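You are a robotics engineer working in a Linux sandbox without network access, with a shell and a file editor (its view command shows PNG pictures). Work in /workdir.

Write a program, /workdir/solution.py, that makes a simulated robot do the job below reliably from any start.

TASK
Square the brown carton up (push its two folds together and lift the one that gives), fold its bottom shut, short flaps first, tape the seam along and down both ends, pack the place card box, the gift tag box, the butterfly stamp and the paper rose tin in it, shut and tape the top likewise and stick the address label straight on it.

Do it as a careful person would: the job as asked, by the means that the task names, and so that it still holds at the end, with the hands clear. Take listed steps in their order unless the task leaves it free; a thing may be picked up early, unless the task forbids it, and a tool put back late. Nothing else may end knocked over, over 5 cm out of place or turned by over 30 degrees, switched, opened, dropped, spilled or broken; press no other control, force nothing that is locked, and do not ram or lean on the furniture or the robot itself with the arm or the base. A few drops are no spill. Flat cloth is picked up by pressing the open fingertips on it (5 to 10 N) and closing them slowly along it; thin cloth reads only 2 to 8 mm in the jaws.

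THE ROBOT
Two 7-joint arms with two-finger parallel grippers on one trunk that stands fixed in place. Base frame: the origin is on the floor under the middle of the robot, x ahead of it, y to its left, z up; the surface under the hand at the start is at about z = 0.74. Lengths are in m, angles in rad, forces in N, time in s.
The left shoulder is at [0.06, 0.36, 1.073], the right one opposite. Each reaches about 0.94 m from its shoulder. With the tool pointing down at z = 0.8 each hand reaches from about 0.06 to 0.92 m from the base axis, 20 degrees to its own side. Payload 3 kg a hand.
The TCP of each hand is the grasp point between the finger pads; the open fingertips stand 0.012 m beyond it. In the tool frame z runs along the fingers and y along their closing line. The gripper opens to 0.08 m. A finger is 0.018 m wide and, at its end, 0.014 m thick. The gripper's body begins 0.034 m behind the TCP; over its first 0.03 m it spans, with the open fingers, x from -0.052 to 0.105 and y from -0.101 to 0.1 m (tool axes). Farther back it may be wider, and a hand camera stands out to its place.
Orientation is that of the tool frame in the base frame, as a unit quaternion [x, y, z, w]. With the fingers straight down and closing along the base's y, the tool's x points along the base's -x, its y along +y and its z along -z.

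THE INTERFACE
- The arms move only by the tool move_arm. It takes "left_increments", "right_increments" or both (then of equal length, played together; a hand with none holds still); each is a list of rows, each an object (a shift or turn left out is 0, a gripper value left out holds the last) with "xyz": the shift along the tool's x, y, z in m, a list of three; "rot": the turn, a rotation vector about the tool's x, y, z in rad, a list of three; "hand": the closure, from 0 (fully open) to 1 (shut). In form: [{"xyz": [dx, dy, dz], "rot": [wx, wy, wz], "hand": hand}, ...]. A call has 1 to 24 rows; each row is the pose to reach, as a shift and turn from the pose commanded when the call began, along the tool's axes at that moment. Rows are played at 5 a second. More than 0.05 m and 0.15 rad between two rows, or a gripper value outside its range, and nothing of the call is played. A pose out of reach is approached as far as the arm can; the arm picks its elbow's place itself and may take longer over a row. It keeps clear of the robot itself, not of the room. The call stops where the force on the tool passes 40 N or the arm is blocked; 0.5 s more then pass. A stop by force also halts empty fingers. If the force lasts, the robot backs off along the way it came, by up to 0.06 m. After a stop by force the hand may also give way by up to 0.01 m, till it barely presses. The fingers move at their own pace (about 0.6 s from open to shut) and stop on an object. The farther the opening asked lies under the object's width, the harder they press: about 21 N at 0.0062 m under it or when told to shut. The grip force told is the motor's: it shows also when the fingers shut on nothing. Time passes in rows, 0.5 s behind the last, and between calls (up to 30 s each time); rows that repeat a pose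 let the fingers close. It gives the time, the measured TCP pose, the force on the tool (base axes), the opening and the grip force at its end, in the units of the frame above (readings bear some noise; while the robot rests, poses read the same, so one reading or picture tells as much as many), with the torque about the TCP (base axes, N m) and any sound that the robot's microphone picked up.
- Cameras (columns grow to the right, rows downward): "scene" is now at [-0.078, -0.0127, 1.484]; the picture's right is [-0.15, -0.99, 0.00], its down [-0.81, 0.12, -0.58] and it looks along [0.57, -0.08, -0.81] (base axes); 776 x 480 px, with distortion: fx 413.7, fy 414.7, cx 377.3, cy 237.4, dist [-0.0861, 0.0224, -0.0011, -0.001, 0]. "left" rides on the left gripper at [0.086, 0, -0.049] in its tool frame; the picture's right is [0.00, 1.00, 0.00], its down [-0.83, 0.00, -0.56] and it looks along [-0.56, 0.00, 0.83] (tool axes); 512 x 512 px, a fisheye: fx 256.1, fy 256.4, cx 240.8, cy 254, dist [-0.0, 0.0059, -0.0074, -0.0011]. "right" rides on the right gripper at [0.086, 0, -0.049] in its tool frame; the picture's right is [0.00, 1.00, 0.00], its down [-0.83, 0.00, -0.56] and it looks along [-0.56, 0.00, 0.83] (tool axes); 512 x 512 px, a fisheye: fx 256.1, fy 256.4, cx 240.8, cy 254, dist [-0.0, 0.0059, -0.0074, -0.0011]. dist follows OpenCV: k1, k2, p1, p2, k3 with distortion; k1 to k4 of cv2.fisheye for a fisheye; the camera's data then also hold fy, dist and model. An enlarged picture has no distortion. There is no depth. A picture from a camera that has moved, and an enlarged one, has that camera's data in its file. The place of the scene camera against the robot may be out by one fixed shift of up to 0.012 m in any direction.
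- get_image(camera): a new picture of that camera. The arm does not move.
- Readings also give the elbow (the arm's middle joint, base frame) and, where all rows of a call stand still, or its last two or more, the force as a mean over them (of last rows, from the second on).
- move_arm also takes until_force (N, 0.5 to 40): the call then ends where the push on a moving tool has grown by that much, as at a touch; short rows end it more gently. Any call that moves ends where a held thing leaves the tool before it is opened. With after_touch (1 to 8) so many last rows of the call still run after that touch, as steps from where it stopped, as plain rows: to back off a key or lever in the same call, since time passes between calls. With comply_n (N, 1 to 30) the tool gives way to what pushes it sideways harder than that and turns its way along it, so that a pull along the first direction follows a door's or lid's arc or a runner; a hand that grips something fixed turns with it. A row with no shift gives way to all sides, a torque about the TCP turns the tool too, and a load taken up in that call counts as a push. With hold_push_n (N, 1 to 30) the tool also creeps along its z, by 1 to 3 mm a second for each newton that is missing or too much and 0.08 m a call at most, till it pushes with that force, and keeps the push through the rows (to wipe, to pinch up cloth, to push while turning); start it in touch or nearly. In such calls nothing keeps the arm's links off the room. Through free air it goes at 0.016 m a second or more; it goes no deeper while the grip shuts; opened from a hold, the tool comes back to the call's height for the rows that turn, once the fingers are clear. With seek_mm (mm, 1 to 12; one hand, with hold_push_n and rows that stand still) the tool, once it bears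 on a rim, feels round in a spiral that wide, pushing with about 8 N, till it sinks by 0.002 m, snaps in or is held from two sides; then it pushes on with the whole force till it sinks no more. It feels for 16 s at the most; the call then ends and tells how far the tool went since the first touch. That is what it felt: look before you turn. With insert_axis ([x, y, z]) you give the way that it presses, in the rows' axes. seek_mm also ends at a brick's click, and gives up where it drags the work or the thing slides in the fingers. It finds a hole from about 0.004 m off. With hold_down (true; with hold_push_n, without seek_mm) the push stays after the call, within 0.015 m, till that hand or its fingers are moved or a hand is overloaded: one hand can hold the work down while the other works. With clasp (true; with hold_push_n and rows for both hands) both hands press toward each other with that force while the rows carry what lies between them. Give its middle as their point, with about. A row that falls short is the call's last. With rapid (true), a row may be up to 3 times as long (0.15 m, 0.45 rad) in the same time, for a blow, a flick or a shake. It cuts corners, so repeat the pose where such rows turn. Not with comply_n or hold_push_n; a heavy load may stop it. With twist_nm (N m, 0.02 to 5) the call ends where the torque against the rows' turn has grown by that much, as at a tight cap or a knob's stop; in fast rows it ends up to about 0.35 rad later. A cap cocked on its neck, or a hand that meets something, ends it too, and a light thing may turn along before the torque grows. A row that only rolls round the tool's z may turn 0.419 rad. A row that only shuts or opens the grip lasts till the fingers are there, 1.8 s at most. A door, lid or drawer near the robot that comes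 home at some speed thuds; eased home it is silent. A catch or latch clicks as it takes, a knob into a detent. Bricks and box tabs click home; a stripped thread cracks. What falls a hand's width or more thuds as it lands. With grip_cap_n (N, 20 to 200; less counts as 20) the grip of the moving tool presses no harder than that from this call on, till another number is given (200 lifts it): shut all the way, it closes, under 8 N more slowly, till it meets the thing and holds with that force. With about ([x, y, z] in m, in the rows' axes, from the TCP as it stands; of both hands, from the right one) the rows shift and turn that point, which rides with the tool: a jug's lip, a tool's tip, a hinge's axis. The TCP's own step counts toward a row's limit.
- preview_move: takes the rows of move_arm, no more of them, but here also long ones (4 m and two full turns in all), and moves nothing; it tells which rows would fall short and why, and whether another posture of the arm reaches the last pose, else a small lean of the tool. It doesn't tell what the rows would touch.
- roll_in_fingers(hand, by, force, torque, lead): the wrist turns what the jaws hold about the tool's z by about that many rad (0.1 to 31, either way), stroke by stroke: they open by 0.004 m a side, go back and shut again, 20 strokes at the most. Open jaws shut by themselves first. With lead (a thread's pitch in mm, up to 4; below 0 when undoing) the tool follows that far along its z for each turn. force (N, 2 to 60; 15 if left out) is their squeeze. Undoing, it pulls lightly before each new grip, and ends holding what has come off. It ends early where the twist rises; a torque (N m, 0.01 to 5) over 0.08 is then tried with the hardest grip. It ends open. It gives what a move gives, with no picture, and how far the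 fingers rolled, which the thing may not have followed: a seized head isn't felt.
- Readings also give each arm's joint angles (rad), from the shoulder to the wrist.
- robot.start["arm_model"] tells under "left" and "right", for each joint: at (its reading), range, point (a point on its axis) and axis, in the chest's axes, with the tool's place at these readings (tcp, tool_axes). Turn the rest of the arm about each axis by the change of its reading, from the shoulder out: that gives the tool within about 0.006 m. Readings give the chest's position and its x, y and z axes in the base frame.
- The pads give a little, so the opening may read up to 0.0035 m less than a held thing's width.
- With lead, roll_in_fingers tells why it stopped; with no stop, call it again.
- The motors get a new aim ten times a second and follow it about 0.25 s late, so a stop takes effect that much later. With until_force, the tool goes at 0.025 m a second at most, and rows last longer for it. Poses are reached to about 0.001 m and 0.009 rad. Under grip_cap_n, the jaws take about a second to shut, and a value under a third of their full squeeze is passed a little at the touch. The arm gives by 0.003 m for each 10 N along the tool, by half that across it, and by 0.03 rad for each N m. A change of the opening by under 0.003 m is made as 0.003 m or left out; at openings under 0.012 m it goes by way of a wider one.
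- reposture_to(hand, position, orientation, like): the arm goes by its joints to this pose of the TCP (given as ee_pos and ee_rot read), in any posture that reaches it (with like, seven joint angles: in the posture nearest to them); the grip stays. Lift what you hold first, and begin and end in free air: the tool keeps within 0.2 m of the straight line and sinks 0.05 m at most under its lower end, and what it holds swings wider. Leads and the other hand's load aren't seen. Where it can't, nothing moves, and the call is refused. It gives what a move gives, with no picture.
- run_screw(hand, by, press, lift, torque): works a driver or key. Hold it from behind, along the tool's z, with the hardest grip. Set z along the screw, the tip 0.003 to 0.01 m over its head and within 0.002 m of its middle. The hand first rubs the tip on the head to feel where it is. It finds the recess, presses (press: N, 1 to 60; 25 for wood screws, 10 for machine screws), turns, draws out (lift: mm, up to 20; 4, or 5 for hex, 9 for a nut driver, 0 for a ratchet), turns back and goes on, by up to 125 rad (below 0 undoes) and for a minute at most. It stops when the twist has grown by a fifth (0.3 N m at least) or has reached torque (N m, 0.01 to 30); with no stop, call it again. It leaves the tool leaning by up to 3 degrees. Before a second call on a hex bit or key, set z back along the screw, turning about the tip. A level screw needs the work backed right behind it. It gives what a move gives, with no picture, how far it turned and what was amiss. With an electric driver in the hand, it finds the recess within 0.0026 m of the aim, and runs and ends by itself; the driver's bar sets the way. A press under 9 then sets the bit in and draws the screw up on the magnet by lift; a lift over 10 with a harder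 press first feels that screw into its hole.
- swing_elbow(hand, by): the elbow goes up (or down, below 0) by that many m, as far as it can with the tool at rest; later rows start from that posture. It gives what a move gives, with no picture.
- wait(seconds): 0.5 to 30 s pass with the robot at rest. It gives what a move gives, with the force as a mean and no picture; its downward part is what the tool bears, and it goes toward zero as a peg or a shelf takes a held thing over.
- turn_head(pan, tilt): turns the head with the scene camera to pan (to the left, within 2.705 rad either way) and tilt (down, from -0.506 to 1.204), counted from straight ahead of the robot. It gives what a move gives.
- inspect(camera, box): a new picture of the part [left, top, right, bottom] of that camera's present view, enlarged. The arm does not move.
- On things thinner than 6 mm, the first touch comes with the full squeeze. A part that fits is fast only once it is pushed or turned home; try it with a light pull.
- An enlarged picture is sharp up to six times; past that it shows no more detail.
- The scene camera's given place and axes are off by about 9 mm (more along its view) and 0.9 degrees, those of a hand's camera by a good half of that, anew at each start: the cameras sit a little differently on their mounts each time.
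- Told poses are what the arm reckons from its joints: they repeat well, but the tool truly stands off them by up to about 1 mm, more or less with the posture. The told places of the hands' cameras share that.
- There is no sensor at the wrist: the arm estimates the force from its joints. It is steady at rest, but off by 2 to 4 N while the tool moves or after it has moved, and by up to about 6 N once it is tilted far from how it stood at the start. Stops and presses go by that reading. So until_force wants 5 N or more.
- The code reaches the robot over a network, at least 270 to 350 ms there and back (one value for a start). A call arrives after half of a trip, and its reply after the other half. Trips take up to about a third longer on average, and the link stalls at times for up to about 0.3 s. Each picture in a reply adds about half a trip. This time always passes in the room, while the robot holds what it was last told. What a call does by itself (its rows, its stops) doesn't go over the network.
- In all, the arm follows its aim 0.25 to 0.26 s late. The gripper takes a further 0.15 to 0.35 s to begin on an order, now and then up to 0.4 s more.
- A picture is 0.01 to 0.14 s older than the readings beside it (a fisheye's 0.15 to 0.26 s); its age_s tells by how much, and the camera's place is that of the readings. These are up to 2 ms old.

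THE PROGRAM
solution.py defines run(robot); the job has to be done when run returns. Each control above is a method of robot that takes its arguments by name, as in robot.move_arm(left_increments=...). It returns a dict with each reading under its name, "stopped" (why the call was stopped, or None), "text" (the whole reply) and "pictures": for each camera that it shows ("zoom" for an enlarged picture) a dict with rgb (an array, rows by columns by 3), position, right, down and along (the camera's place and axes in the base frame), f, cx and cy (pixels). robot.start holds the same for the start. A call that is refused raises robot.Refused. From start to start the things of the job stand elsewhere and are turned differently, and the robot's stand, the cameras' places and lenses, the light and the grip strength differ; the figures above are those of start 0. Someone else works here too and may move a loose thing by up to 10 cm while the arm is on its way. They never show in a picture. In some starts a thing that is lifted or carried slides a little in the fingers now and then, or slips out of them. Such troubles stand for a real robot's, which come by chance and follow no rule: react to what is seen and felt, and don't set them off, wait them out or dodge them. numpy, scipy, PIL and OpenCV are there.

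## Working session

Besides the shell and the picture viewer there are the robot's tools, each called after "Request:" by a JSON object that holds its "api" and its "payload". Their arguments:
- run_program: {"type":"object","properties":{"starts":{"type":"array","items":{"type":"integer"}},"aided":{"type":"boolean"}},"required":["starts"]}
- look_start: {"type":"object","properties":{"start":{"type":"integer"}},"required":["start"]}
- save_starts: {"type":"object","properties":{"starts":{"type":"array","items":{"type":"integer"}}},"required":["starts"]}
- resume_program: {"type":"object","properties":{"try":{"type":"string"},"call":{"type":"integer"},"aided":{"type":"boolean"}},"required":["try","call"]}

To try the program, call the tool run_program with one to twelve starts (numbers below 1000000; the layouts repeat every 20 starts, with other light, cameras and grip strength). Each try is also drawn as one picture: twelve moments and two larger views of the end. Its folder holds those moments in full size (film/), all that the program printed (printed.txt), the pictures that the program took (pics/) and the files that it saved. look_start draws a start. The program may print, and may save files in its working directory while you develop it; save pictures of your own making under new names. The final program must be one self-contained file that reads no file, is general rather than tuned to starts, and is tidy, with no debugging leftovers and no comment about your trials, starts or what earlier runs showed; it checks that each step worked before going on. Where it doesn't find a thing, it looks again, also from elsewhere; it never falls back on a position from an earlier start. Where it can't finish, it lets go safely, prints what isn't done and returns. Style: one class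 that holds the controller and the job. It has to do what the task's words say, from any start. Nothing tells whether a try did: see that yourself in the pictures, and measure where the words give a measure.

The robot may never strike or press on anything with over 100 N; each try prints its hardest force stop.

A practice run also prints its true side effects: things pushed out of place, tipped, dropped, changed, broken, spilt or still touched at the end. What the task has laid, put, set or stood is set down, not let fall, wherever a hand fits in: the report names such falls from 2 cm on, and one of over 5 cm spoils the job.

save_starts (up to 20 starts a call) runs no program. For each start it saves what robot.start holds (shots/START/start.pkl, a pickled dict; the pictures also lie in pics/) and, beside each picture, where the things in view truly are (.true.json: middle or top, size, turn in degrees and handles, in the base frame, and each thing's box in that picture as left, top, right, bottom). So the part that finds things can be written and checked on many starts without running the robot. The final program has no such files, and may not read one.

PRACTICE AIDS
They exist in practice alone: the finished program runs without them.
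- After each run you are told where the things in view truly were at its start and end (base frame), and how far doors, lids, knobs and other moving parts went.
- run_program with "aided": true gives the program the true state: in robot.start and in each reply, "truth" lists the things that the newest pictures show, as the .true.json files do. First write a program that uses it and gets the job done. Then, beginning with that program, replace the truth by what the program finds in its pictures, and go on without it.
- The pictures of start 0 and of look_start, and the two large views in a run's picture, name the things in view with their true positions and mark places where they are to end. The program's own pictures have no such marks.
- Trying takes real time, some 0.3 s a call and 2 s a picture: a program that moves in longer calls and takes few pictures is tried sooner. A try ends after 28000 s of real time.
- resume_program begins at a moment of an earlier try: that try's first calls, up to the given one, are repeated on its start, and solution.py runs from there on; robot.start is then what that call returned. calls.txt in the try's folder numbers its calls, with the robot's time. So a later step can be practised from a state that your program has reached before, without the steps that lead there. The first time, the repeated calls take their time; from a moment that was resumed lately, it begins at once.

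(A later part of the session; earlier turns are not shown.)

View /workdir/runs/135_start312/film.png

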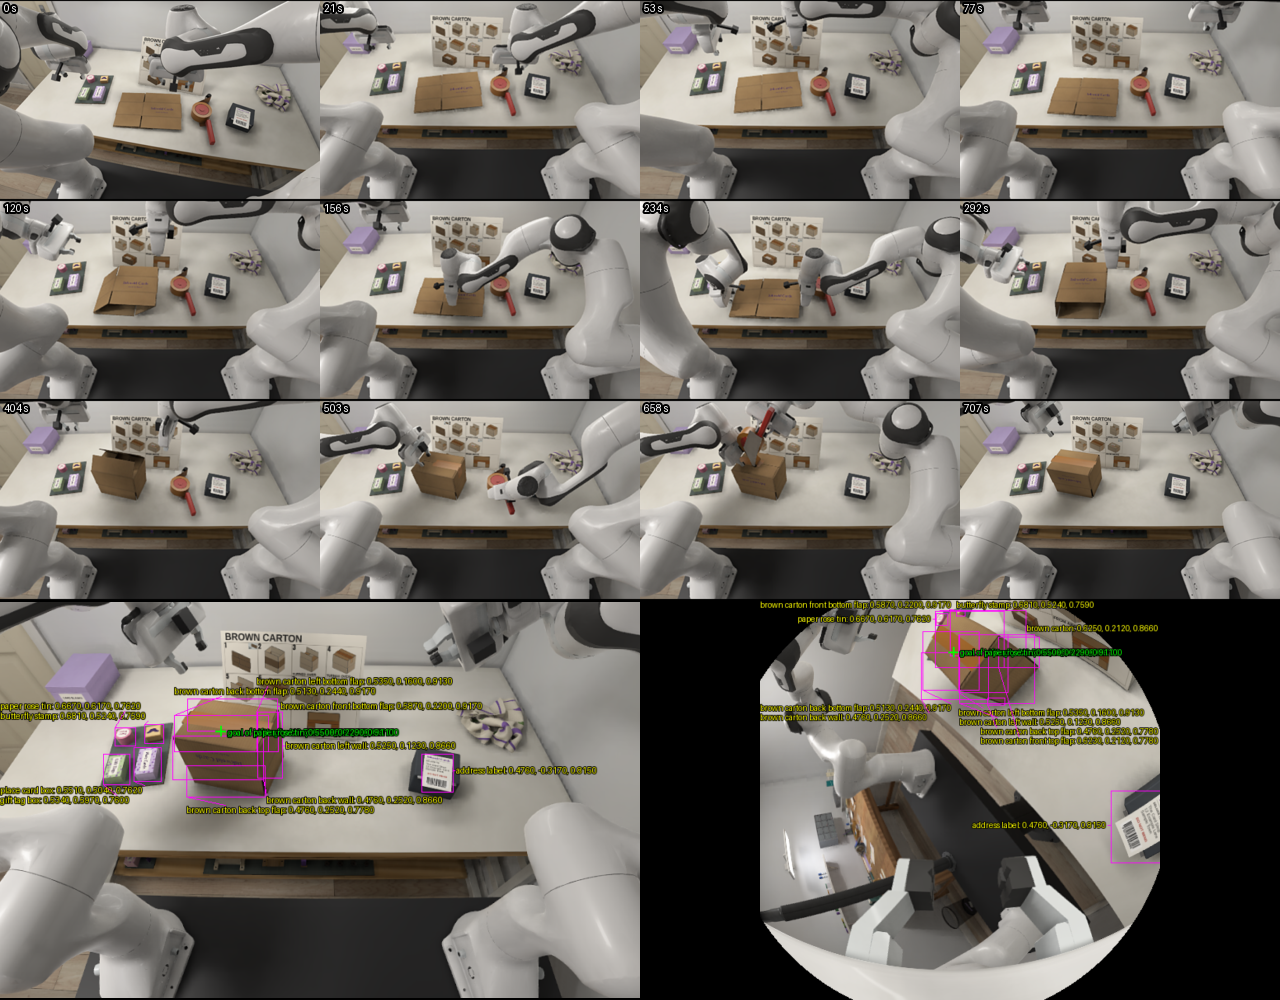

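View /workdir/runs/135_start315/film.png

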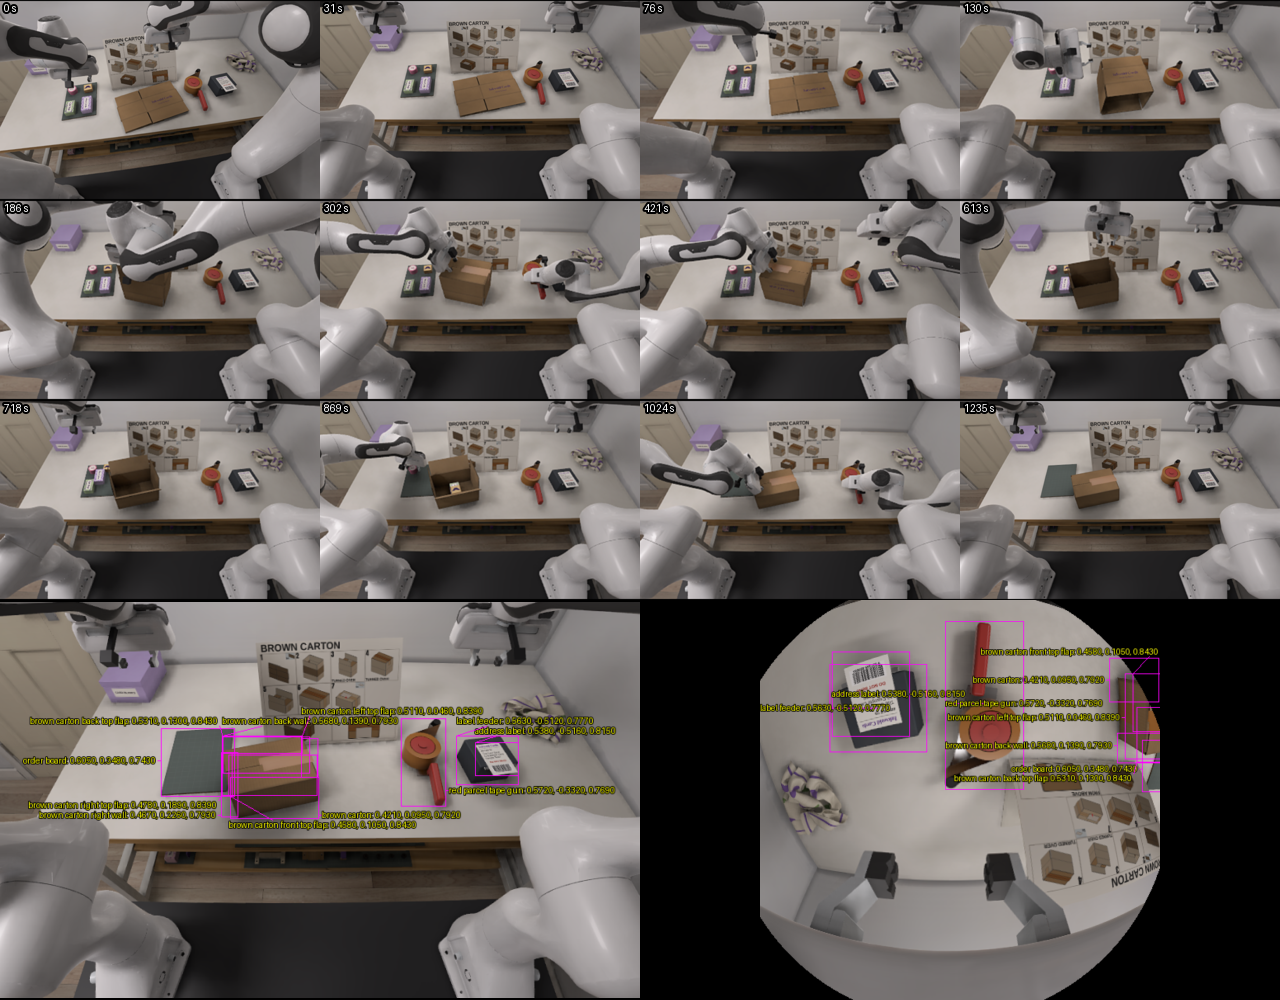

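```bash
cd /workdir; cat src/50_tape* src/90_run*
```

```text
    # ------------------------------------------------------------------ the tape

    def sight(self, name, step, height, gap, onward, slack=1):
        """Hovers over a step onto a thing. Tells whether the hand's camera shows the thing where it was.

        With more slack, less of it has to show and it may be farther off."""
        (hand,), place = step, self.places[name]
        self.hover(place, step, height, gap, onward)
        if self.see(name, self.look(hand), shown=1 / slack):
            return apart(self.places[name], place) < 0.012 * slack
        self.rest()
        self.find(name)
        return False

    def grasp(self, name, step, width, onward=(), spare=0.022, tolerance=0.008):
        """Takes a step onto a thing and grips it. Gives up if the thing is elsewhere than it was."""
        (hand,), opening, before = step, width + spare, backed(step, 0.04)
        if not self.sight(name, step, 0.09, opening, onward):
            return False
        place = self.places[name]
        self.play(place, before)
        if (self.play(place, step, pace=0.005, until_force=14)
                and self.see(name, self.look(hand), shown=0.7) and apart(self.places[name], place) < tolerance):
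            self.places[name] = place
            self.grip(hand, 0)
            if abs(self.gap(hand) - width) < 0.006:
                return True
            self.grip(hand, opening)
        self.play(place, before, pace=0.01)
        return False

    def grippable(self, name, grasp, opening, carton):
        """Whether the hand has room for a grasp on a thing. If not, it drags the thing by its top to where it has."""
        (hand,), place, (foot, top) = grasp, self.places[name], DRAGGED[name]
        things = {*self.around_carton(), carton} - {name, self.stray, 'board'}
        places = self.grid(place, np.arange(-18, 19) * 0.007, np.arange(-18, 19) * 0.007, 0)
        room, way = self.room_to_grip(grasp, opening, places, things), apart(places, place)
        if room[way.argmin()] > -0.001:
            return True
        level = self.on_board(places) if place[2] > TABLE else self.room_to_slide(foot, place, places, ['board'])
        room = np.min([room, level, self.room_to_slide(foot, place, places, things),
                       self.room(np.array([(*top[:2], -0.01, 0.02)]), places, ['table edge'])], axis=0)
        self.drag(name, hand, self.roomiest(places, room, 0.1 * way + self.cramp([grasp], places, 0.3) / 4), things)
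        return False

    def drag(self, name, hand, goal, things):
        """Drags a thing to a place with the shut fingertips on its top, the hand turned clear of other things."""
        def merit(yaw, tilt):
            step = self.on_top(hand, top, yaw - place[3], tilt)
            room = min(*self.room(self.swept([step]), ends, things), 0.012,
                       *self.clearance(self.swept([step]), ends[:1], place, higher))
            return room - np.hypot(yaw / 4, tilt) / 8000 - self.cramp([step], ends, 0.28).max() / 4, yaw, tilt

        place, (_, top, *higher) = self.places[name], DRAGGED[name]
        ends = np.array([place, goal])
        _, yaw, tilt = max(merit(yaw, tilt) for yaw in range(-180, 180, 20) for tilt in (-55, -40, -20, 0, 20, 35))
        step = self.on_top(hand, top, yaw - place[3], tilt)
        if self.sight(name, step, 0.09, 0, [placed(goal, step)], slack=2):
            self.play(self.places[name], shifted(step, 0.006 * Z), pace=0.005, until_force=10)
            self.press(hand, -Z, 10, 0.025)
            self.shift([hand], (goal - self.places[name])[:3], pace=0.005)
            self.places[name] = np.append(goal[:3], self.places[name][3])
            self.shift([hand], 0.03 * Z, pace=0.01)

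    def gun_stand(self, steps, *others, home=None, work=np.zeros((0, 4))):
        """The nearest place for the gun, or the one nearest to home, with room for steps on it and for other work."""
        gun, things = self.places['gun'], {*self.around_carton(), *others} - {'gun'}
        places = self.grid(gun, np.arange(-26, 27) * 0.005, np.arange(-16, 17) * 0.005, np.arange(-2, 3) * 6)
        way = apart(places, gun)
        room = np.min([self.room_to_slide(GUN_FOOT, gun, places, things), self.room(self.swept(steps), places, things),
                       self.room(self.swept([self.on_handle()]), places, things) + (way == 0),
                       self.room(self.beads(disc(0, 0, 0.02, 0)), places, ['table edge']),
                       self.room_left('gun', places, work)], axis=0)
        strain = 0.05 * way + self.cramp(steps, places, GUN_SPAN) / 4
        merit = np.minimum(room, 0.012) - (strain if home is None else apart(places, home) / 5)
        return gun if merit[way.argmin()] > merit.max() - 0.004 else places[merit.argmax()]

    def grasp_gun(self, step, onward):
        gripped = self.grasp('gun', step, HANDLE, onward)
        if gripped and apart(self.places['gun'], self.gun_left) > 0.025:
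            self.gun_home = self.places['gun']  # someone else has put it there
        return gripped

    def slide_gun(self, choose):
        """Slides the gun over the table to the place that choose gives, unless it is there."""
        for _ in range(6):
            goal, step = choose(), self.on_handle()
            if apart(goal, self.places['gun']) == 0:
                return
            if self.grasp_gun(step, [placed(goal, step)]):
                self.play(goal, step, pace=0.006)
                self.grip('right', 2 * HANDLE)
                self.places['gun'] = self.gun_left = goal
                self.shift(['right'], 0.03 * Z)
                return
        raise RuntimeError('the gun could not be moved')

    def over_gun(self, place, other):
        """The lowest step over the gun's place from which it can swing to another step and meet nothing."""
        (point, attitude), things = self.at_gun(*GUN_HELD)['right'], self.around_carton() - {'gun'}
        corners = np.vstack([block(*part[:4], z, count=3)[:, :3] for part in BULK['gun'] for z in (0, part[4])])
        balls = np.vstack([self.beads(attitude.inv().apply(corners - point)), HAND])
        for height in (0.12, 0.16, 0.2, 0.24):
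            step = placed(place, {'right': (point + height * Z, attitude)})
            way = [{'right': blend(step['right'], other['right'], share)} for share in np.linspace(0, 1, 11)]
            if self.room(self.swept(way, balls), np.zeros((1, 4)), things)[0] > 0.025:
                break
        return step

    def take_gun(self, goal):
        """Picks the gun up and carries it to a step."""
        step = self.at_gun(*GUN_HELD)
        for _ in range(6):
            self.slide_gun(lambda: self.gun_stand([step], 'site', 'carton'))
            if self.grasp_gun(step, [self.over_gun(self.places['gun'], goal), goal]):
                self.held['right'], self.gun_left = 'gun', self.places['gun']
                self.shift(['right'], 0.04 * Z, pace=0.008)
                return self.move(self.over_gun(self.places['gun'], goal), goal)
        raise RuntimeError('the gun could not be gripped')

    def put_gun_down(self):
        place, step = self.gun_left, self.at_gun(*GUN_HELD)
        if self.lowering:
            self.carry('right', *self.lowering[:2])
            self.move(*self.lowering[2:], pace=0.012)
        else:
            self.carry('right', self.over_gun(place, self.aim), placed(place, shifted(step, 0.05 * Z)))
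            self.play(place, shifted(step, -0.002 * Z), pace=0.0025, until_force=14)
        del self.held['right']
        self.places['gun'], self.lowering = place, None
        self.grip('right', 2 * HANDLE)
        self.move(backed({'right': self.aim['right']}, 0.06), pace=0.02)

    def topple_gun(self):
        """Pulls a gun that stands on its roll over: onto its plate, unless there is more room on the other side."""
        place, things = self.places['tipped gun'], {*self.around_carton(), 'carton'} - {'gun'}
        lies = self.beads(block(-0.05, 0.12, -0.05, 0.05, 0.03))
        side = max((-1, 1), key=lambda side: side / -50 + min(
            self.room(lies, within(place, (0, side * 0.08, 0, 0))[None], [*things, 'table edge'])[0], 0))
        self.drag('tipped gun', 'right', within(place, (0, side * 0.07, 0, 0)), things)
        self.rest()

    def right_gun(self, name):
        """Leaves the fallen gun if it lies well near its stand; else slides it there, or lifts it if it has to."""
        place, stand, things = self.places[name], self.gun_left, {*self.around_carton(), 'carton'} - {'gun'}
        free = abs(place[3] - stand[3]) < 70 and self.room_to_slide(GUN_FOOT, place, stand[None], things)[0] > 0
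        if name == 'gun' and apart(place, stand) < 0.06:
            self.gun_left = place
        elif name == 'gun' and free:
            self.gun_left = place
            self.slide_gun(lambda: stand)
            self.rest()
        else:
            self.retrieve_gun(name)

    def retrieve_gun(self, name):
        """Lifts the fallen gun by its butt, so that it hangs nose down, and lays it right side up near its stand."""
        def plan(facing):
            step = shifted(self.at_butt(facing), -DROOP * Z * (name != 'gun'))
            laid = facing if name == 'gun' else -facing
            arc = [self.at_butt(laid, angle) for angle in range(80, -1, -8)]
            self.places['gun'] = self.gun_left
            goal = self.gun_stand(arc[::2], 'carton')
            merit = sum(min(self.room(self.swept([end]), there, things)[0], 0.01) - self.cramp([end], there, 0.3)[0]
                        for end, there in ((step, place[None]), (arc[-1], goal[None])))
            return merit, facing, step, goal, course(goal, [self.hanging(laid, 0), shifted(arc[0], 0.03 * Z), *arc])

        things = {*self.around_carton(), 'carton'} - {'gun'}
        for _ in range(5):
            place = self.places[name]
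            _, facing, step, goal, lowering = max(plan(1), plan(-1))
            self.places['gun'] = self.places[name] = place
            lifted, plumb = course(place, [self.hanging(facing, HANG), self.hanging(facing, 0)])
            way = [lifted, plumb, *self.swivel(plumb, lowering[0])]
            if (self.grippable(name, step, 2 * HANDLE, 'carton')
                    and self.grasp(name, step, HANDLE, way + lowering, tolerance=0.035)):
                self.held['right'], self.gun_left, self.lowering = 'gun', goal, lowering
                self.move(lifted, pace=0.012)
                self.move(*way[1:], pace=0.02)
                self.put_gun_down()
                self.rest()
                self.gun_left = self.find('gun')
                return
        raise RuntimeError('the fallen gun could not be gripped')

    @staticmethod
    def swivel(start, end):
        """Steps between two of the right hand, which points down, that turn it the way round that its wrist allows."""
        (point, attitude), (goal, _) = start['right'], end['right']
        first, last = (np.degrees(np.arctan2(*step['right'][1].apply(X)[1::-1])) for step in (start, end))
        angle = wrap(last - 280) - wrap(first - 280)
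        return [{'right': (point + share * (goal - point), turn(Z, share * angle) * attitude)}
                for share in (0.33, 0.67)]

    def tidy_gun(self):
        """Brings the gun back to where it belongs."""
        for _ in range(2):
            if apart(self.find('gun'), self.gun_home) > 0.025:
                self.slide_gun(lambda: self.gun_stand([self.on_handle()], 'carton', home=self.gun_home))
                self.rest()

    def hold_shut(self, mid):
        """Presses the long flaps down with the left hand, on the half of the seam that is not taped next."""
        top = mid + LID
        place = self.approach('carton', self.on_seam(top), 0.11, 0.08)
        self.play(place, self.on_seam(top + 0.06), pace=0.012)
        self.play(place, self.on_seam(top + 0.008), pace=0.005, gap=0.06)
        self.held['left'], self.shapes = 'flaps', standing(mid, 90)
        self.see('carton', self.look('scene', place), 0.03, shown=0.5)
        self.shapes = standing(mid, 42) + standing(mid, 90)

    def release_flaps(self):
        del self.held['left']
        self.shift(['left'], 0.06 * Z, pace=0.01)

    def stroke(self, top):
        """Rolls tape from the middle of the seam to its right end and on down the end wall."""
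        def steps(*rows):
            return [placed(place, self.with_roller(along, top + height, lean)) for along, height, lean in rows]

        def roll(*rows, pace):
            self.move(*steps(*rows), pace=pace)

        place = self.places['carton']
        self.take_gun(*steps((0.17, 0.08, 45)))
        whole = steps((-0.012, 0.04, 30), (-0.012, 0, 30), (0.111, 0, 50), (0.125, 0, 80), (0.118, -0.06, 80),
                      (0.21, 0.04, 55))
        self.prepare('right', self.aim['right'], whole, most=0.8)
        roll((-0.012, 0.04, 30), pace=0.045)
        roll((-0.012, 0.017, 30), pace=0.006)
        level = 0.017 - self.press('right', -Z, 7.5, 0.025)
        roll((0.04, level, 35), (0.08, level, 43), (0.111, level, 50), pace=0.01)
        roll((0.119, level + 0.001, 65), (0.125, level, 80), (0.129, level - 0.004, 80), (0.129, level - 0.011, 80),
             pace=0.004)
        wall = 0.129 - self.press('right', heading(place[3] + 90), 6, 0.022)
        roll((wall, level - 0.06, 80), (wall, level - 0.06, 80), (wall + 0.01, level - 0.06, 80), pace=0.005)
        roll((0.17, -0.03, 72), (0.21, 0.04, 55), pace=0.02)

    def taped(self, top):
        """Whether the tape, which is redder than the card, covers the right half of the seam and runs down the end."""
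        self.hover(self.places['carton'], {'right': (np.array([0, -0.15, top]), frame(-Z, -Y))}, 0.1, 0.08)
        picture = self.look('right')
        if not self.see('carton', picture):
            return False
        rgb = cv2.GaussianBlur(picture['rgb'].astype(np.float32), (0, 0), 1) / picture['white']
        redness = np.log((rgb[..., 0] + 0.02) / (rgb[..., 1] + 0.02))
        line = np.array([(0, -y, top) for y in np.arange(0, 0.106, 0.005)]
                        + [(0, -END, top - depth) for depth in np.arange(0.012, 0.046, 0.004)])
        tints = {x: self.sample(picture, redness, spot(self.places['carton'], line + x * X))
                 for x in (-0.042, -0.011, 0.011, 0.042)}
        lead = np.minimum(tints[-0.011] - tints[-0.042], tints[0.011] - tints[0.042])
        return median_filter(lead, 3).min() > 0.06

    def tape_half(self, mid):
        for _ in range(3):
            if self.taped(mid + LID):
                return self.leave(self.places['carton'], standing(mid, 90), 0)
            self.rest()
            self.hold_shut(mid)
            self.stroke(mid + LID)
            self.put_gun_down()
            self.release_flaps()
            self.rest(['left'])
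        raise RuntimeError('the tape does not hold')

    def taping(self, mid):
        """The arm can roll tape toward the right only, so the carton is turned for the second half of the seam."""
        return (lambda: self.tape_half(mid), lambda: self.turn_on(mid, 1, 100, -80),
                lambda: self.turn_on(mid, -1, 0, 0), lambda: self.tape_half(mid))

    # ------------------------------------------------------------------ the job

    def steps(self):
        """What is to be done, each step with its actions. An action that fails can be begun again."""
        return [('find the things', self.survey),
                ('square the carton up', self.make_room, self.square_up),
                ('stand it bottom up', self.stand_up),
                ('fold the bottom shut', lambda: self.fold_flaps(BOTTOM_UP, 0)),
                ('tape the bottom', *self.taping(BOTTOM_UP)),
                ('turn the carton over', self.lay_down, self.set_upright),
                ('spread the top flaps', self.spread_flaps),
                *((f'pack the {name}', lambda name=name: self.pack(name)) for name in GOODS),
                ('fold the top shut', lambda: self.fold_flaps(UPRIGHT, SPREAD)),
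                ('tape the top', *self.taping(UPRIGHT), self.tidy_gun),
                ('stick the label on', self.lay_label, self.smooth_label)]

    def let_go(self):
        """Puts back what the hands carry, lets go of all else and takes them away."""
        for hand in SIDE:
            name = self.held.get(hand)
            if name == 'gun':
                self.shift([hand], 0.06 * Z - 0.06 * heading(self.places['carton'][3] + 90), pace=0.01)
                self.put_gun_down()
            elif name in GOODS:
                self.put_back(name)
            elif name != 'flaps':
                gap = 0 if name == 'label' else min(self.gap(hand) + 0.015, 0.08)
                self.shift([hand], 0.02 * Z, pace=0.005, gap=gap, roughly=True)
        if self.held.get('left') == 'flaps':
            self.release_flaps()
        self.rest()

    def put_label_back(self, hand):
        place = within(self.places['feeder'], (0.02, 0, 0, 0))
        self.make_way(hand)
        self.hover(place, self.laying(hand)[0], 0.02, None)
        self.play(place, *self.laying(hand), pace=0.005)
        self.release_label(hand, place)
        self.rest()

    def attempt(self, action):
        self.jams = []
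        for _ in range(3):
            try:
                if self.stray:
                    self.find_stray()
                action()
                return True
            except RuntimeError as trouble:
                if not self.recover(trouble):
                    break
        return False

    def recover(self, trouble):
        print(f'Trouble: {trouble}.')
        for _ in range(3):
            try:
                self.let_go()
                return True
            except RuntimeError as error:
                print(f'Trouble in letting go: {error}.')
        return False

    def run(self):
        steps = self.steps()
        while steps and all(self.attempt(action) for action in steps[0][1:]):
            steps.pop(0)
        for hand in [hand for hand, name in self.held.items() if name == 'label']:
            self.attempt(lambda: self.put_label_back(hand))
        print('Not done: ' + ', '.join(step[0] for step in steps) + '.' if steps else 'The job is done.')


def run(robot):
    CartonPacker(robot).run()
```

```bash
cd /workdir; cat src/30_poses* src/25_room*
```

```text
    # ------------------------------------------------------------------ steps, in the frame of the thing worked on

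    @staticmethod
    def inward(hand, point, tilt, roll=0):
        """The fingertips' edge at a point, the fingers tilted from straight down toward the other hand."""
        side = SIDE[hand]
        return bring(TIP_EDGE, point, turn(Y, roll) * turn(X, -side * tilt) * frame(-Z, -side * Y))

    def on_flat(self, height):
        """Both hands on top of the flat carton."""
        return {'left': self.inward('left', (0.035, 0.09, height - 0.0045), 0),
                'right': self.inward('right', (0.035, -0.225, height), 0)}

    def at_folds(self, angle, squeeze, right_tilt=8, left_angle=0, left_tilt=8, shift=0):
        """The fingertips in the two folds, the right one raised by an angle round the crease between them."""
        crease = np.array([0, shift - 0.11, 0.0037])
        return {'left': self.inward('left', crease + turn(X, left_angle).apply(Y) * (0.22 - squeeze), left_tilt),
                'right': self.inward('right', crease - turn(X, -angle).apply(Y) * (0.15 - squeeze), right_tilt)}

    def raising(self, gape=2):
        """The steps that open a flat carton which already gapes by an angle."""
        return [self.at_folds(*row) for row in (
            (gape, -0.009), (gape, 0.009), (gape + 4, 0.009), (gape + 10, 0.007), (gape / 2 + 19, 0.004), (30, 0.002),
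            (40, 0.0015, 20, 3, 30, -0.01), (52, 0.0015, 19, 6, 48, -0.025), (65, 0.0015, 12, 8, 58, -0.04),
            (78, 0.002, 6, 9, 63, -0.05), (92, 0.0035, 0, 9, 65, -0.05))]

    def overbending(self):
        bending = [(angle, np.interp(angle, (106, 127), (0.0035, 0.002)), -3)
                   for angle in (99, 106, 113, 120, 127, 133)]
        easing = [(angle, (angle - 100) * 4e-5, 0) for angle in (125, 115, 105, 95, 84)]
        return [{'right': self.at_folds(*row, shift=-0.05)['right']} for row in bending + easing]

    def squaring(self):
        """The steps that need room beside the flat carton."""
        return self.raising() + [shifted(self.clasp(STAND_UP, 0, 0.02), y * Y) for y in (-0.055, -0.085)]

    def clasp(self, hold, angle, gap, lift=0.0):
        """Both hands at the end walls of a carton that has rolled by an angle and is lifted off the table."""
        (x0, x1, z0, z1), (x, z), roll = hold
        spin = turn(Y, angle)
        height = lift - spin.apply([(a, 0, b) for a in (x0, x1) for b in (z0, z1)])[:, 2].min()
        point = spin.apply((x, 0, z)) + height * Z
        return {hand: self.inward(hand, point + side * (END + gap) * Y, 83, roll + angle)
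                for hand, side in SIDE.items()}

    @staticmethod
    def at_short_flaps(hinge, angle, radius, tilt, face=1):
        """The inner finger of each open hand on the outer (1) or inner (-1) face of a short flap."""
        step = {}
        for hand, side in SIDE.items():
            attitude = turn(X, -side * tilt) * DOWN
            along, normal = turn(X, side * angle).apply([Z, side * face * Y])
            rim = min((TIP - side * y * Y for y in (0.04, 0.054)), key=lambda part: attitude.apply(part) @ normal)
            middle = TIP - side * 0.047 * Y
            lead = 0.003 + attitude.apply(middle - rim) @ normal
            step[hand] = bring(middle, (0, side * 0.11, hinge) + radius * along + lead * normal, attitude)
        return step

    @staticmethod
    def at_long_flaps(hinge, angle, radius, tilt, face=1):
        """The left hand on the far long flap and the right hand on the near one."""
        step = {}
        for hand, side in SIDE.items():
            along, normal = turn(Y, -side * angle).apply([Z, side * face * X])
            lead = 0.003 + 0.0088 * abs(np.cos(np.radians(angle + tilt)))
            step[hand] = bring(TIP, (side * 0.076, 0, hinge + 0.004) + radius * along + lead * normal,
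                               turn(Y, side * tilt) * DOWN)
        return step

    @staticmethod
    def beside_long_flaps(hinge, spread):
        """The fingers just outside the edges of the long flaps, which lean out by an angle."""
        reach = 0.101 + 0.076 * np.sin(np.radians(spread))
        return {hand: bring(TIP, (side * reach, 0, hinge + 0.043), turn(Y, side * (15 - spread / 3)) * DOWN)
                for hand, side in SIDE.items()}

    @staticmethod
    def at_corners(diagonal, height, gap):
        """Two opposite corners of the carton, each between the half-open fingers of a hand."""
        step = {}
        for hand, side in SIDE.items():
            corner, out = side * np.array([diagonal * FLANK, END, 0]), side * unit((diagonal, 1, 0))
            step[hand] = bring(TIP, corner + (gap - 0.0162) * out + height * Z, frame(-Z, out))
        return step

    @staticmethod
    def on_seam(top):
        return {'left': bring(0 * TIP, (0, 0.07, top), turn(X, -25) * frame(-Z, Y))}

    @staticmethod
    def at_gun(tilt, point):
        """The right hand on the gun's handle, its camera toward the nose."""
        return {'right': (np.array(point, float), turn(Y, -tilt) * frame(-Z, X))}

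    @staticmethod
    def on_handle():
        """The right hand on the top of the gun's handle, where it passes over the label feeder, leaning forward."""
        return {'right': (np.array([0.043, 0, 0.0475]), turn(Y, 15) * DOWN)}

    @staticmethod
    def at_butt(facing, angle=0):
        """The right hand on the butt of a gun raised about its nose, the camera toward that (1) or away (-1)."""
        lean = np.interp(angle, (0, 40), (0 if facing > 0 else -18, HANG))
        return {'right': (NOSE + turn(Y, angle).apply(BUTT - NOSE), turn(Y, -lean) * frame(-Z, facing * X))}

    @staticmethod
    def hanging(facing, lean):
        """The right hand high over the gun's place, the gun hanging from it by its butt."""
        return {'right': (BUTT + (0.1, 0, 0.36), turn(Y, -lean) * frame(-Z, facing * X))}

    @staticmethod
    def at_goods(name):
        """The left hand across a thing, pitched so that its camera stays above the carton's wall."""
        pitch, along, _, _ = STOWAGE[name]
        return {'left': (np.array([along, 0, GOODS[name][2] - 0.003]), turn(Y, -pitch) * frame(-Z, X))}

    @staticmethod
    def on_top(hand, point, yaw, tilt):
        """The shut fingertips on a point, the hand leaning toward its camera by an angle."""
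        return {hand: bring(TIP + np.sign(tilt) * (TIP_EDGE - TIP), point, turn(Z, yaw) * DOWN * turn(Y, -tilt))}

    @staticmethod
    def at_label(hand, along, height):
        """The fingertips over the label's middle line, slanting so that they close across its faces.

        The hand comes in askew, which keeps its wrist off the right shoulder."""
        attitude = turn(Y, 55) * turn(Z, -30) * frame(X, -Y)
        return {hand: bring(TIP - 0.007 * X, (along, 0, FEEDER + height), attitude)}

    @staticmethod
    def on_label(hand, along, height, tilt=0):
        """The fingertips on the label's middle line, the hand leaning out over its free end."""
        return {hand: bring(TIP, (along, 0, FEEDER + height), turn(Y, tilt) * frame(-Z, X))}

    def with_roller(self, along, height, lean):
        """The right hand with the gun's roller over the seam, at a distance right of the middle."""
        gun = turn(X, lean) * Rotation.from_matrix(np.c_[-Z, Y, X])
        point, attitude = self.at_gun(*GUN_HELD)['right']
        return {'right': ((0, -along, height) + gun.apply(point - ROLLER), gun * attitude)}

    # ------------------------------------------------------------------ finding room

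    @staticmethod
    def swept(steps, balls=HAND):
        """The balls that the hands fill in these steps."""
        return np.vstack([np.c_[point + attitude.apply(balls[:, :3]), balls[:, 3]]
                          for step in steps for point, attitude in step.values()])

    @staticmethod
    def beads(outline):
        return np.c_[outline[:, :3], np.zeros(len(outline))]

    def around_carton(self):
        return (BULK.keys() & self.places.keys()) - {'flat carton', 'carton', 'site', 'table edge'}

    def clearance(self, balls, places, there, blocks):
        """How far balls that are put at each of the places stay from blocks: 0.03 at most, below 0 if they overlap."""
        if len(places) > BATCH:
            return np.concatenate([self.clearance(balls, places[first:first + BATCH], there, blocks)
                                   for first in range(0, len(places), BATCH)])
        least = np.full(len(places), 0.03)
        origins = (places[:, 0] - there[0] + 1j * (places[:, 1] - there[1])) * np.exp(-1j * np.radians(there[3]))
        spins = np.exp(1j * np.radians(places[:, 3] - there[3]))
        for x0, x1, y0, y1, height in blocks:
            over = np.maximum(places[0, 2] + balls[:, 2] - there[2] - height, 0)
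            low = over - balls[:, 3] < 0.03
            if low.any():
                points = origins[:, None] + spins[:, None] * (balls[low, 0] + 1j * balls[low, 1])
                x, y = np.maximum(x0 - points.real, points.real - x1), np.maximum(y0 - points.imag, points.imag - y1)
                outside = np.sqrt(np.maximum(x, 0) ** 2 + np.maximum(y, 0) ** 2 + over[low] ** 2)
                away = np.where(outside > 0, outside, np.maximum(x, y))
                least = np.minimum(least, (away - balls[low, 3]).min(1))
        return least

    def room(self, balls, places, names):
        """How far balls of a thing's frame stay from the named things, with that thing at each of the places."""
        return np.min([self.clearance(balls, places, self.places[name.replace('open ', '')], BULK[name])
                       for name in names], axis=0)

    def room_to_grip(self, step, opening, places, names):
        """The room that the hand has to take a step with its fingers that far open."""
        fingertips = [(x, y * (opening / 2 + 0.007), 0.005, 0.007) for x in (-0.004, 0.004) for y in (-1, 1)]
        return self.room(self.swept([step, backed(step, 0.04)], np.vstack([HAND, fingertips])), places, names)

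    def on_board(self, places):
        """How far the places are in from the board's edge."""
        return -self.room(UNDERFOOT, places, ['board'])

    def room_left(self, name, places, balls):
        """How far balls of the base frame stay from a thing if that is put at each of the places."""
        origins = -np.exp(-1j * np.radians(places[:, 3])) * (places[:, 0] + 1j * places[:, 1])
        return self.clearance(balls, np.c_[origins.real, origins.imag, -places[:, 2:]], np.zeros(4), BULK[name])

    def room_to_slide(self, outline, start, places, names):
        """The room that an outline has at each of the places, and on its straight way there."""
        return np.min([self.room(self.beads(outline), start + share * (places - start), names) + leeway
                       for share, leeway in ((0.33, 0.008), (0.67, 0.008), (1, 0.002))], axis=0)

    @staticmethod
    def cramp(steps, places, least):
        """By how much a wrist comes nearer to its shoulder than least, if the hands take the steps at each place."""
        origins, spins = places[:, 0] + 1j * places[:, 1], np.exp(1j * np.radians(places[:, 3]))
        spans = [np.abs(origins + spins * complex(*(point + attitude.apply(WRIST))[:2])
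                        - complex(SHOULDER[0], SIDE[hand] * SHOULDER[1]))
                 for step in steps for hand, (point, attitude) in step.items()]
        return np.maximum(least - np.min(spans, axis=0), 0)

    @staticmethod
    def roomiest(places, room, strain):
        """The place with the most room for the least strain. The last few millimetres of room count most."""
        return places[np.argmax(np.minimum(room, 0.02) + 4 * np.minimum(room - 0.008, 0) - strain)]

    @staticmethod
    def grid(place, x, y, yaw):
        """All places that lie off a place by one of the offsets each in x, y and yaw."""
        return place + np.stack(np.meshgrid(x, y, 0, yaw), -1).reshape(-1, 4)
```

```bash
cd /workdir; cat src/40_carton*
```

```text
    # ------------------------------------------------------------------ squaring up and turning over

    def play(self, place, *steps, **options):
        return self.move(*course(place, steps), **options)

    def hover(self, place, step, height, gap, onward=()):
        """Comes down to some way above a step, in a posture in which the arms can take it and the onward ones."""
        goal = placed(place, shifted(step, height * Z))
        aloft = max([1.05] + [TABLE + corners[:, 2].max() + 0.11 for corners in self.shapes])
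        above = overhead(goal, aloft)
        self.rise(goal, aloft)
        for hand in goal:
            steps = [other for other in (goal, placed(place, step), *onward) if hand in other]
            self.prepare(hand, above[hand], [*steps, overhead(steps[-1])])
        self.move(above, above, goal, gap=gap)

    def approach(self, name, step, height, gap, onward=()):
        """Hovers over a thing and looks whether it is still there; if not, finds it anew and comes again."""
        hidden = False
        for _ in range(4):
            place = self.places[name]
            self.hover(place, step, height, gap, onward)
            shows = self.see(name, self.look('scene', place), shown=0.5)
            if apart(self.places[name], place) < 0.014 and (shows or hidden):
                self.places[name] = place
                return place
            self.rest()
            self.places[name] = place
            hidden = apart(self.find(name), place) < 0.014
        raise RuntimeError(f'the {name} does not stay in one place')

    def squaring_place(self, things, tolerance=0.0):
        """Where the hands have most room and reach to square the carton up, and that room.

        It is the carton's own place if that nearly does."""
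        place = self.places['flat carton']
        places = self.grid(place, np.arange(-10, 11) * 0.01, np.arange(-16, 17) * 0.005, np.arange(-9, 10) * 5)
        hands = self.swept(self.squaring())
        whole, walls = block(*BULK['flat carton'][0][:4], 0, count=10), block(-0.07, 0.07, -0.26, 0.11, 0, count=3)
        room = np.min([self.room(hands, places, things), self.room_to_slide(whole, place, places, things),
                       self.room(self.beads(walls), places, ['table edge'])], axis=0)
        strain = (np.maximum(np.abs(places[:, 3] - 4) - 14, 0) / 500
                  + np.maximum(np.abs(places[:, 0] - 0.51) - 0.09, 0) / 4
                  + self.cramp([shifted(self.clasp(STAND_UP, 0, 0.03), -0.08 * Y)], places, 0.36) / 4)
        way = apart(places, place)
        merit = np.minimum(room, 0.013) - strain - 0.03 * way
        best = way.argmin() if merit[way.argmin()] > merit.max() - tolerance else merit.argmax()
        return places[best], room[best]

    def make_room(self):
        """Slides the gun aside if it is too near the carton for the one hand or too near the shoulder for the other."""
        things = self.around_carton()
        cramp = self.cramp([self.at_gun(*GUN_HELD)], self.places['gun'][None], GUN_SPAN)
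        if self.squaring_place(things)[1] < 0.003 or cramp > 0.03:
            work = self.swept(course(self.squaring_place(things - {'gun'})[0], self.squaring()))
            self.slide_gun(lambda: self.gun_stand([self.at_gun(*GUN_HELD)], 'flat carton', work=work))

    def slide_flat(self, tolerance):
        """Slides the flat carton to where it is best squared up."""
        for _ in range(3):
            place, goal = self.places['flat carton'], self.squaring_place(self.around_carton(), tolerance)[0]
            if apart(goal, place) == 0:
                return
            there = self.approach('flat carton', self.on_flat(0.0125), 0.07, 0, [placed(goal, self.on_flat(0.0085))])
            if apart(there, place) == 0:
                self.play(place, self.on_flat(0.017), pace=0.02)
                self.play(place, self.on_flat(0.0085), pace=0.003)
                self.play(goal, self.on_flat(0.0085), pace=0.005)
                self.shift(SIDE, 0.02 * Z, pace=0.01)
                self.rest()
                self.places['flat carton'], tolerance = goal, 0.008
                self.find('flat carton')

    def squeeze(self, place):
        """How hard the two hands press toward each other."""
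        return (self.force('left') - self.force('right')) @ heading(place[3] + 90) / 2

    def flatten(self):
        """Presses a carton that has sprung back half open flat again, following its top round the creases."""
        steps = [shifted({'right': self.at_folds(angle, 0, 0)['right']}, (0, 0.13, 0.0037))
                 for angle in range(72, -1, -12)]
        place = self.places['flat carton']
        self.hover(place, steps[0], 0.03, 0, course(place, steps))
        if not self.play(place, *steps, pace=0.005, dwell=20, until_force=22):
            raise RuntimeError('the carton does not go flat again')
        self.shift(['right'], 0.05 * Z, pace=0.01)
        self.rest()
        self.find('flat carton')

    def reach_folds(self, gape):
        """Brings the fingertips down beside the two folds of the flat carton, and tells its place."""
        for attempt in range(4):
            self.slide_flat(0.008 if attempt else 0.003)
            place, steps = self.places['flat carton'], self.raising(gape)
            onward = course(place, steps + self.overbending())
            if apart(self.approach('flat carton', steps[0], 0.07, 0.048, onward), place) == 0:
                self.play(place, shifted(steps[0], 0.015 * Z), pace=0.03)
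                self.play(place, steps[0], pace=0.004)
                return place
        raise RuntimeError('the flat carton does not stay in one place')

    def open_folds(self, most):
        """Pushes the folds together and lifts the right one, lower each time until the fingertips catch its crease.

        most is the angle by which the carton may gape."""
        place = self.reach_folds(most)
        free = self.squeeze(place)
        for gape in np.arange(most, 1, -0.3):
            steps = self.raising(gape)
            self.play(place, steps[1], pace=0.005)
            self.play(place, *steps[2:4], pace=0.005)
            if self.squeeze(place) - free > 7:
                self.opened = True
                self.play(place, *steps[4:6], pace=0.005)
                if self.squeeze(place) - free < 13:
                    return place
                self.play(place, *steps[4::-1], pace=0.005)
                break
            again = shifted({'right': self.raising(gape - 0.3)[0]['right']}, -0.007 * Y)
            self.play(place, shifted(again, 0.02 * Z), again, pace=0.01)
        raise RuntimeError('the right fold does not give')

    def square_up(self):
        """Opens the flat carton and bends its walls on past upright, as the card springs back."""
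        if self.opened:
            self.flatten()
        place, steps = self.open_folds(10 if self.opened else 2.5), self.raising()
        self.play(place, *steps[6:8], pace=0.01)
        before, down_the_wall = self.pose('right')[0], (turn(Z, place[3]) * turn(X, -52)).apply(Y)
        self.shift(['right'], 0.004 * down_the_wall, pace=0.002)
        if (self.pose('right')[0] - before) @ down_the_wall > 0.002:
            raise RuntimeError('the fingertips have slipped off the edge of the wall')
        self.play(place, *steps[8:], pace=0.01)
        left = {'left': steps[-1]['left']}
        self.play(place, shifted(left, (0, 0.02, 0.002)), pace=0.004)
        self.play(place, shifted(left, (0, 0.04, 0.04)), shifted(left, (0, 0.1, 0.2)))
        self.play(place, *self.overbending()[:6], pace=0.01)
        self.play(place, *self.overbending()[6:], pace=0.01)
        self.shift(['right'], 0.02 * Z, pace=0.006)
        self.shift(['right'], 0.1 * Z - 0.05 * Y, roughly=True)
        self.leave(np.append(spot(place, (0, -0.08, 0)), place[3]), lying(BOTTOM_UP, 87, 83, 79, 75), 0)

    def leave(self, place, shapes, doubt=0.014):
        """Takes the hands away and looks whether the carton has the place and one of the shapes that it should."""
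        self.rest()
        self.places['carton'], self.shapes = place, shapes
        if apart(self.find('carton'), place) < doubt:
            self.places['carton'] = place

    def station(self, mid, *steps):
        """The place with the most room to fold and tape the carton at, and to take these steps too."""
        top = mid + LID
        turning = [placed(np.array([0, 0, 0, yaw]), self.at_corners(diagonal, top - 0.025, 0.02))
                   for diagonal, yaws in ((1, (0, 50, 100)), (-1, (-80, -40, 0))) for yaw in yaws]
        folding = [self.beside_long_flaps(mid + HINGE, SPREAD if mid == UPRIGHT else 0)]
        taping = [self.with_roller(0.113, top, 50), self.with_roller(0.13, top - 0.055, 80)]
        places = self.grid(np.array([0, 0, TABLE, -15]), np.arange(0.4, 0.585, 0.005), np.arange(-0.07, 0.24, 0.005), 0)
        things = self.around_carton()
        room = np.min([self.room(self.swept(turning + folding + list(steps)), places, things),
                       self.room(self.swept(taping), places, things - {'gun'}),
                       self.room(self.beads(disc(0, 0, 0.137, 0, count=48)), places, things),
                       self.room(self.beads(disc(0, 0, 0.118, 0)), places, ['table edge'])], axis=0)
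        if mid == UPRIGHT:
            room = np.min([room] + [self.grasps(name, places)[1].max(0) + 0.004 for name in GOODS], axis=0)
        strain = (0.05 * np.linalg.norm(places[:, :2] - (0.51, 0.05), axis=1)
                  + (self.cramp(turning, places, 0.35) + self.cramp(steps, places, 0.25)) / 4)
        return self.roomiest(places, room, strain)

    def roll_over(self, hold, goal, shapes):
        """Clasps the carton by its end walls, rolls it by a quarter turn away from the robot and sets it down."""
        def rolling(start):
            return [placed(start + (goal - start) * angle / 90, self.clasp(hold, angle, -0.0035, 0.025))
                    for angle in range(0, 91, 6)]

        leaving = course(goal, [self.clasp(hold, 90, *row) for row in ((0.015, 0), (0.02, 0.06), (0.04, 0.12))])
        place = self.approach('carton', self.clasp(hold, 0, 0.03), 0.06, 0.04, rolling(self.places['carton']) + leaving)
        self.play(place, self.clasp(hold, 0, 0.02), pace=0.012)
        free = self.squeeze(place)
        self.play(place, self.clasp(hold, 0, -0.0035), pace=0.004)
        if self.squeeze(place) - free < 2.5:
            raise RuntimeError('the carton is not between the hands')
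        self.move(rolling(place)[0], pace=0.008)
        self.move(*rolling(place)[1:])
        self.play(goal, self.clasp(hold, 90, -0.0035), pace=0.004)
        for step, pace in zip(leaving, (0.005, 0.03, 0.045)):
            self.move(step, pace=pace)
        self.leave(goal, shapes)

    def stand_up(self):
        gun = self.places['gun']
        self.places['gun'] = self.gun_stand([self.at_gun(*GUN_HELD)])
        self.places['site'] = self.station(BOTTOM_UP, self.clasp(STAND_UP, 90, 0.015), self.clasp(LAY_DOWN, 0, 0.015))
        self.places['gun'] = gun
        self.roll_over(STAND_UP, self.places['site'], standing(BOTTOM_UP, 0, True))

    def lay_down(self):
        places = self.grid(self.places['carton'], np.arange(-8, 13) * 0.01, np.arange(-8, 9) * 0.01,
                           np.arange(-2, 7) * 5)
        steps = [self.clasp(LAY_DOWN, 90, 0.015), self.clasp(SET_UPRIGHT, 0, 0.015)]
        room = np.min([self.room(self.swept(steps), places, self.around_carton()),
                       self.room(self.beads(block(-0.127, 0.053, -END, END, 0)), places, self.around_carton()),
                       self.room(self.beads(block(-0.06, 0.053, -END, END, 0)), places, ['table edge'])], axis=0)
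        strain = (0.06 * np.linalg.norm((places - (0.55, 0.05, TABLE, -5)) * (1, 0.5, 0, 0.003), axis=1)
                  + self.cramp(steps, places, 0.3) / 4)
        self.roll_over(LAY_DOWN, self.roomiest(places, room, strain), lying(LID, 87.5, 90))

    def set_upright(self):
        self.places['site'] = self.station(UPRIGHT, self.clasp(SET_UPRIGHT, 90, 0.015))
        self.roll_over(SET_UPRIGHT, self.places['site'], standing(UPRIGHT, 0, True))

    def turn_on(self, mid, diagonal, yaw, onward):
        """Turns the shut carton to a yaw at its site, between fingers that stand round two opposite corners.

        Its ends are alike, so from then on it counts as being at the onward yaw."""
        def turning(start):
            return [placed(start + (goal - start) * k / 20, self.at_corners(diagonal, height, 0.0005))
                    for k in range(21)]

        site, height = self.places['site'], mid + LID - 0.025
        goal, clear = site + (0, 0, 0, yaw), self.at_corners(diagonal, height, 0.014)
        place = self.approach('carton', clear, 0.06, 0.05, turning(self.places['carton']))
        self.play(place, clear, pace=0.02)
        self.move(turning(place)[0], pace=0.004)
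        for first in (0, 5, 10, 15):
            self.places['carton'] = place + (goal - place) * (first + 2.5) / 20
            self.move(*turning(place)[first + 1:first + 6])
        self.play(goal, clear, pace=0.004)
        self.play(goal, shifted(clear, 0.06 * Z), pace=0.02)
        self.leave(site + (0, 0, 0, onward), self.shapes, 0)

    # ------------------------------------------------------------------ the flaps

    def fold_short_flaps(self, hinge, most):
        """Bends the short flaps right down to the end walls, from where they spring back to about level."""
        steps = [self.at_short_flaps(hinge, angle, np.interp(angle, (0, 90), (0.055, 0.038)),
                                     np.clip(165 - angle, -3, 30))
                 for angle in (-14, 0, 30, 60, 90, 110, 125, 140, 150, 160, 168, most, most, 160, 140, 120, 100, 80)]
        steps.append(shifted(steps[1], 0.1 * Z))
        place = self.approach('carton', steps[0], 0.09, 0.08, course(self.places['carton'], steps))
        self.play(place, steps[0], pace=0.03)
        for part in (steps[1:8], steps[8:13], steps[13:-1]):
            self.play(place, *part, pace=0.007)
        self.play(place, steps[-1])

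    def fold_long_flaps(self, hinge, spread):
        """Folds the long flaps down from how far they lean out. Returns False if they catch on the short ones."""
        start = self.beside_long_flaps(hinge, spread)
        steps = [self.at_long_flaps(hinge, angle, np.interp(angle, (0, 90), (0.052, 0.037)), min(15 + 0.3 * angle, 30))
                 for angle in (0, 15, 30, 45, 60, 75, 90, 100)]
        away = shifted(self.at_long_flaps(hinge, -10, 0.06, 15), 0.05 * Z)
        place = self.approach('carton', start, 0.06, 0.032, course(self.places['carton'], [*steps, away]))
        free = self.play(place, start, *steps[:4], pace=0.006, until_force=18)
        if free:
            self.play(place, *steps[4:], pace=0.006)
            self.play(place, self.at_long_flaps(hinge, 30, 0.06, 24), pace=0.01)
        self.play(place, away)
        return free

    def fold_flaps(self, mid, spread):
        for most in (175, 180, 184):
            self.fold_short_flaps(mid + HINGE, most)
            self.shapes = standing(mid, -spread)
            if self.fold_long_flaps(mid + HINGE, spread):
                return self.leave(self.places['carton'], standing(mid, 42))
        raise RuntimeError('the long flaps catch on the short ones')

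    def spread_flaps(self):
        """Bends the long top flaps outward, so that a hand fits in between."""
        hinge = UPRIGHT + HINGE
        start = self.at_long_flaps(hinge, 14, 0.06, 30, -1)
        bending = [self.at_long_flaps(hinge, angle, 0.06, 30 + angle / 4, -1) for angle in range(0, -91, -15)]
        easing = [self.at_long_flaps(hinge, angle, 0.06, 10, -1) for angle in (-65, -40, -15)]
        place = self.approach('carton', start, 0.08, 0.032, course(self.places['carton'], bending + easing))
        self.play(place, start, pace=0.02)
        self.play(place, *bending, pace=0.007)
        self.play(place, *easing, pace=0.01)
        self.leave(place, standing(UPRIGHT, -SPREAD, True))
```

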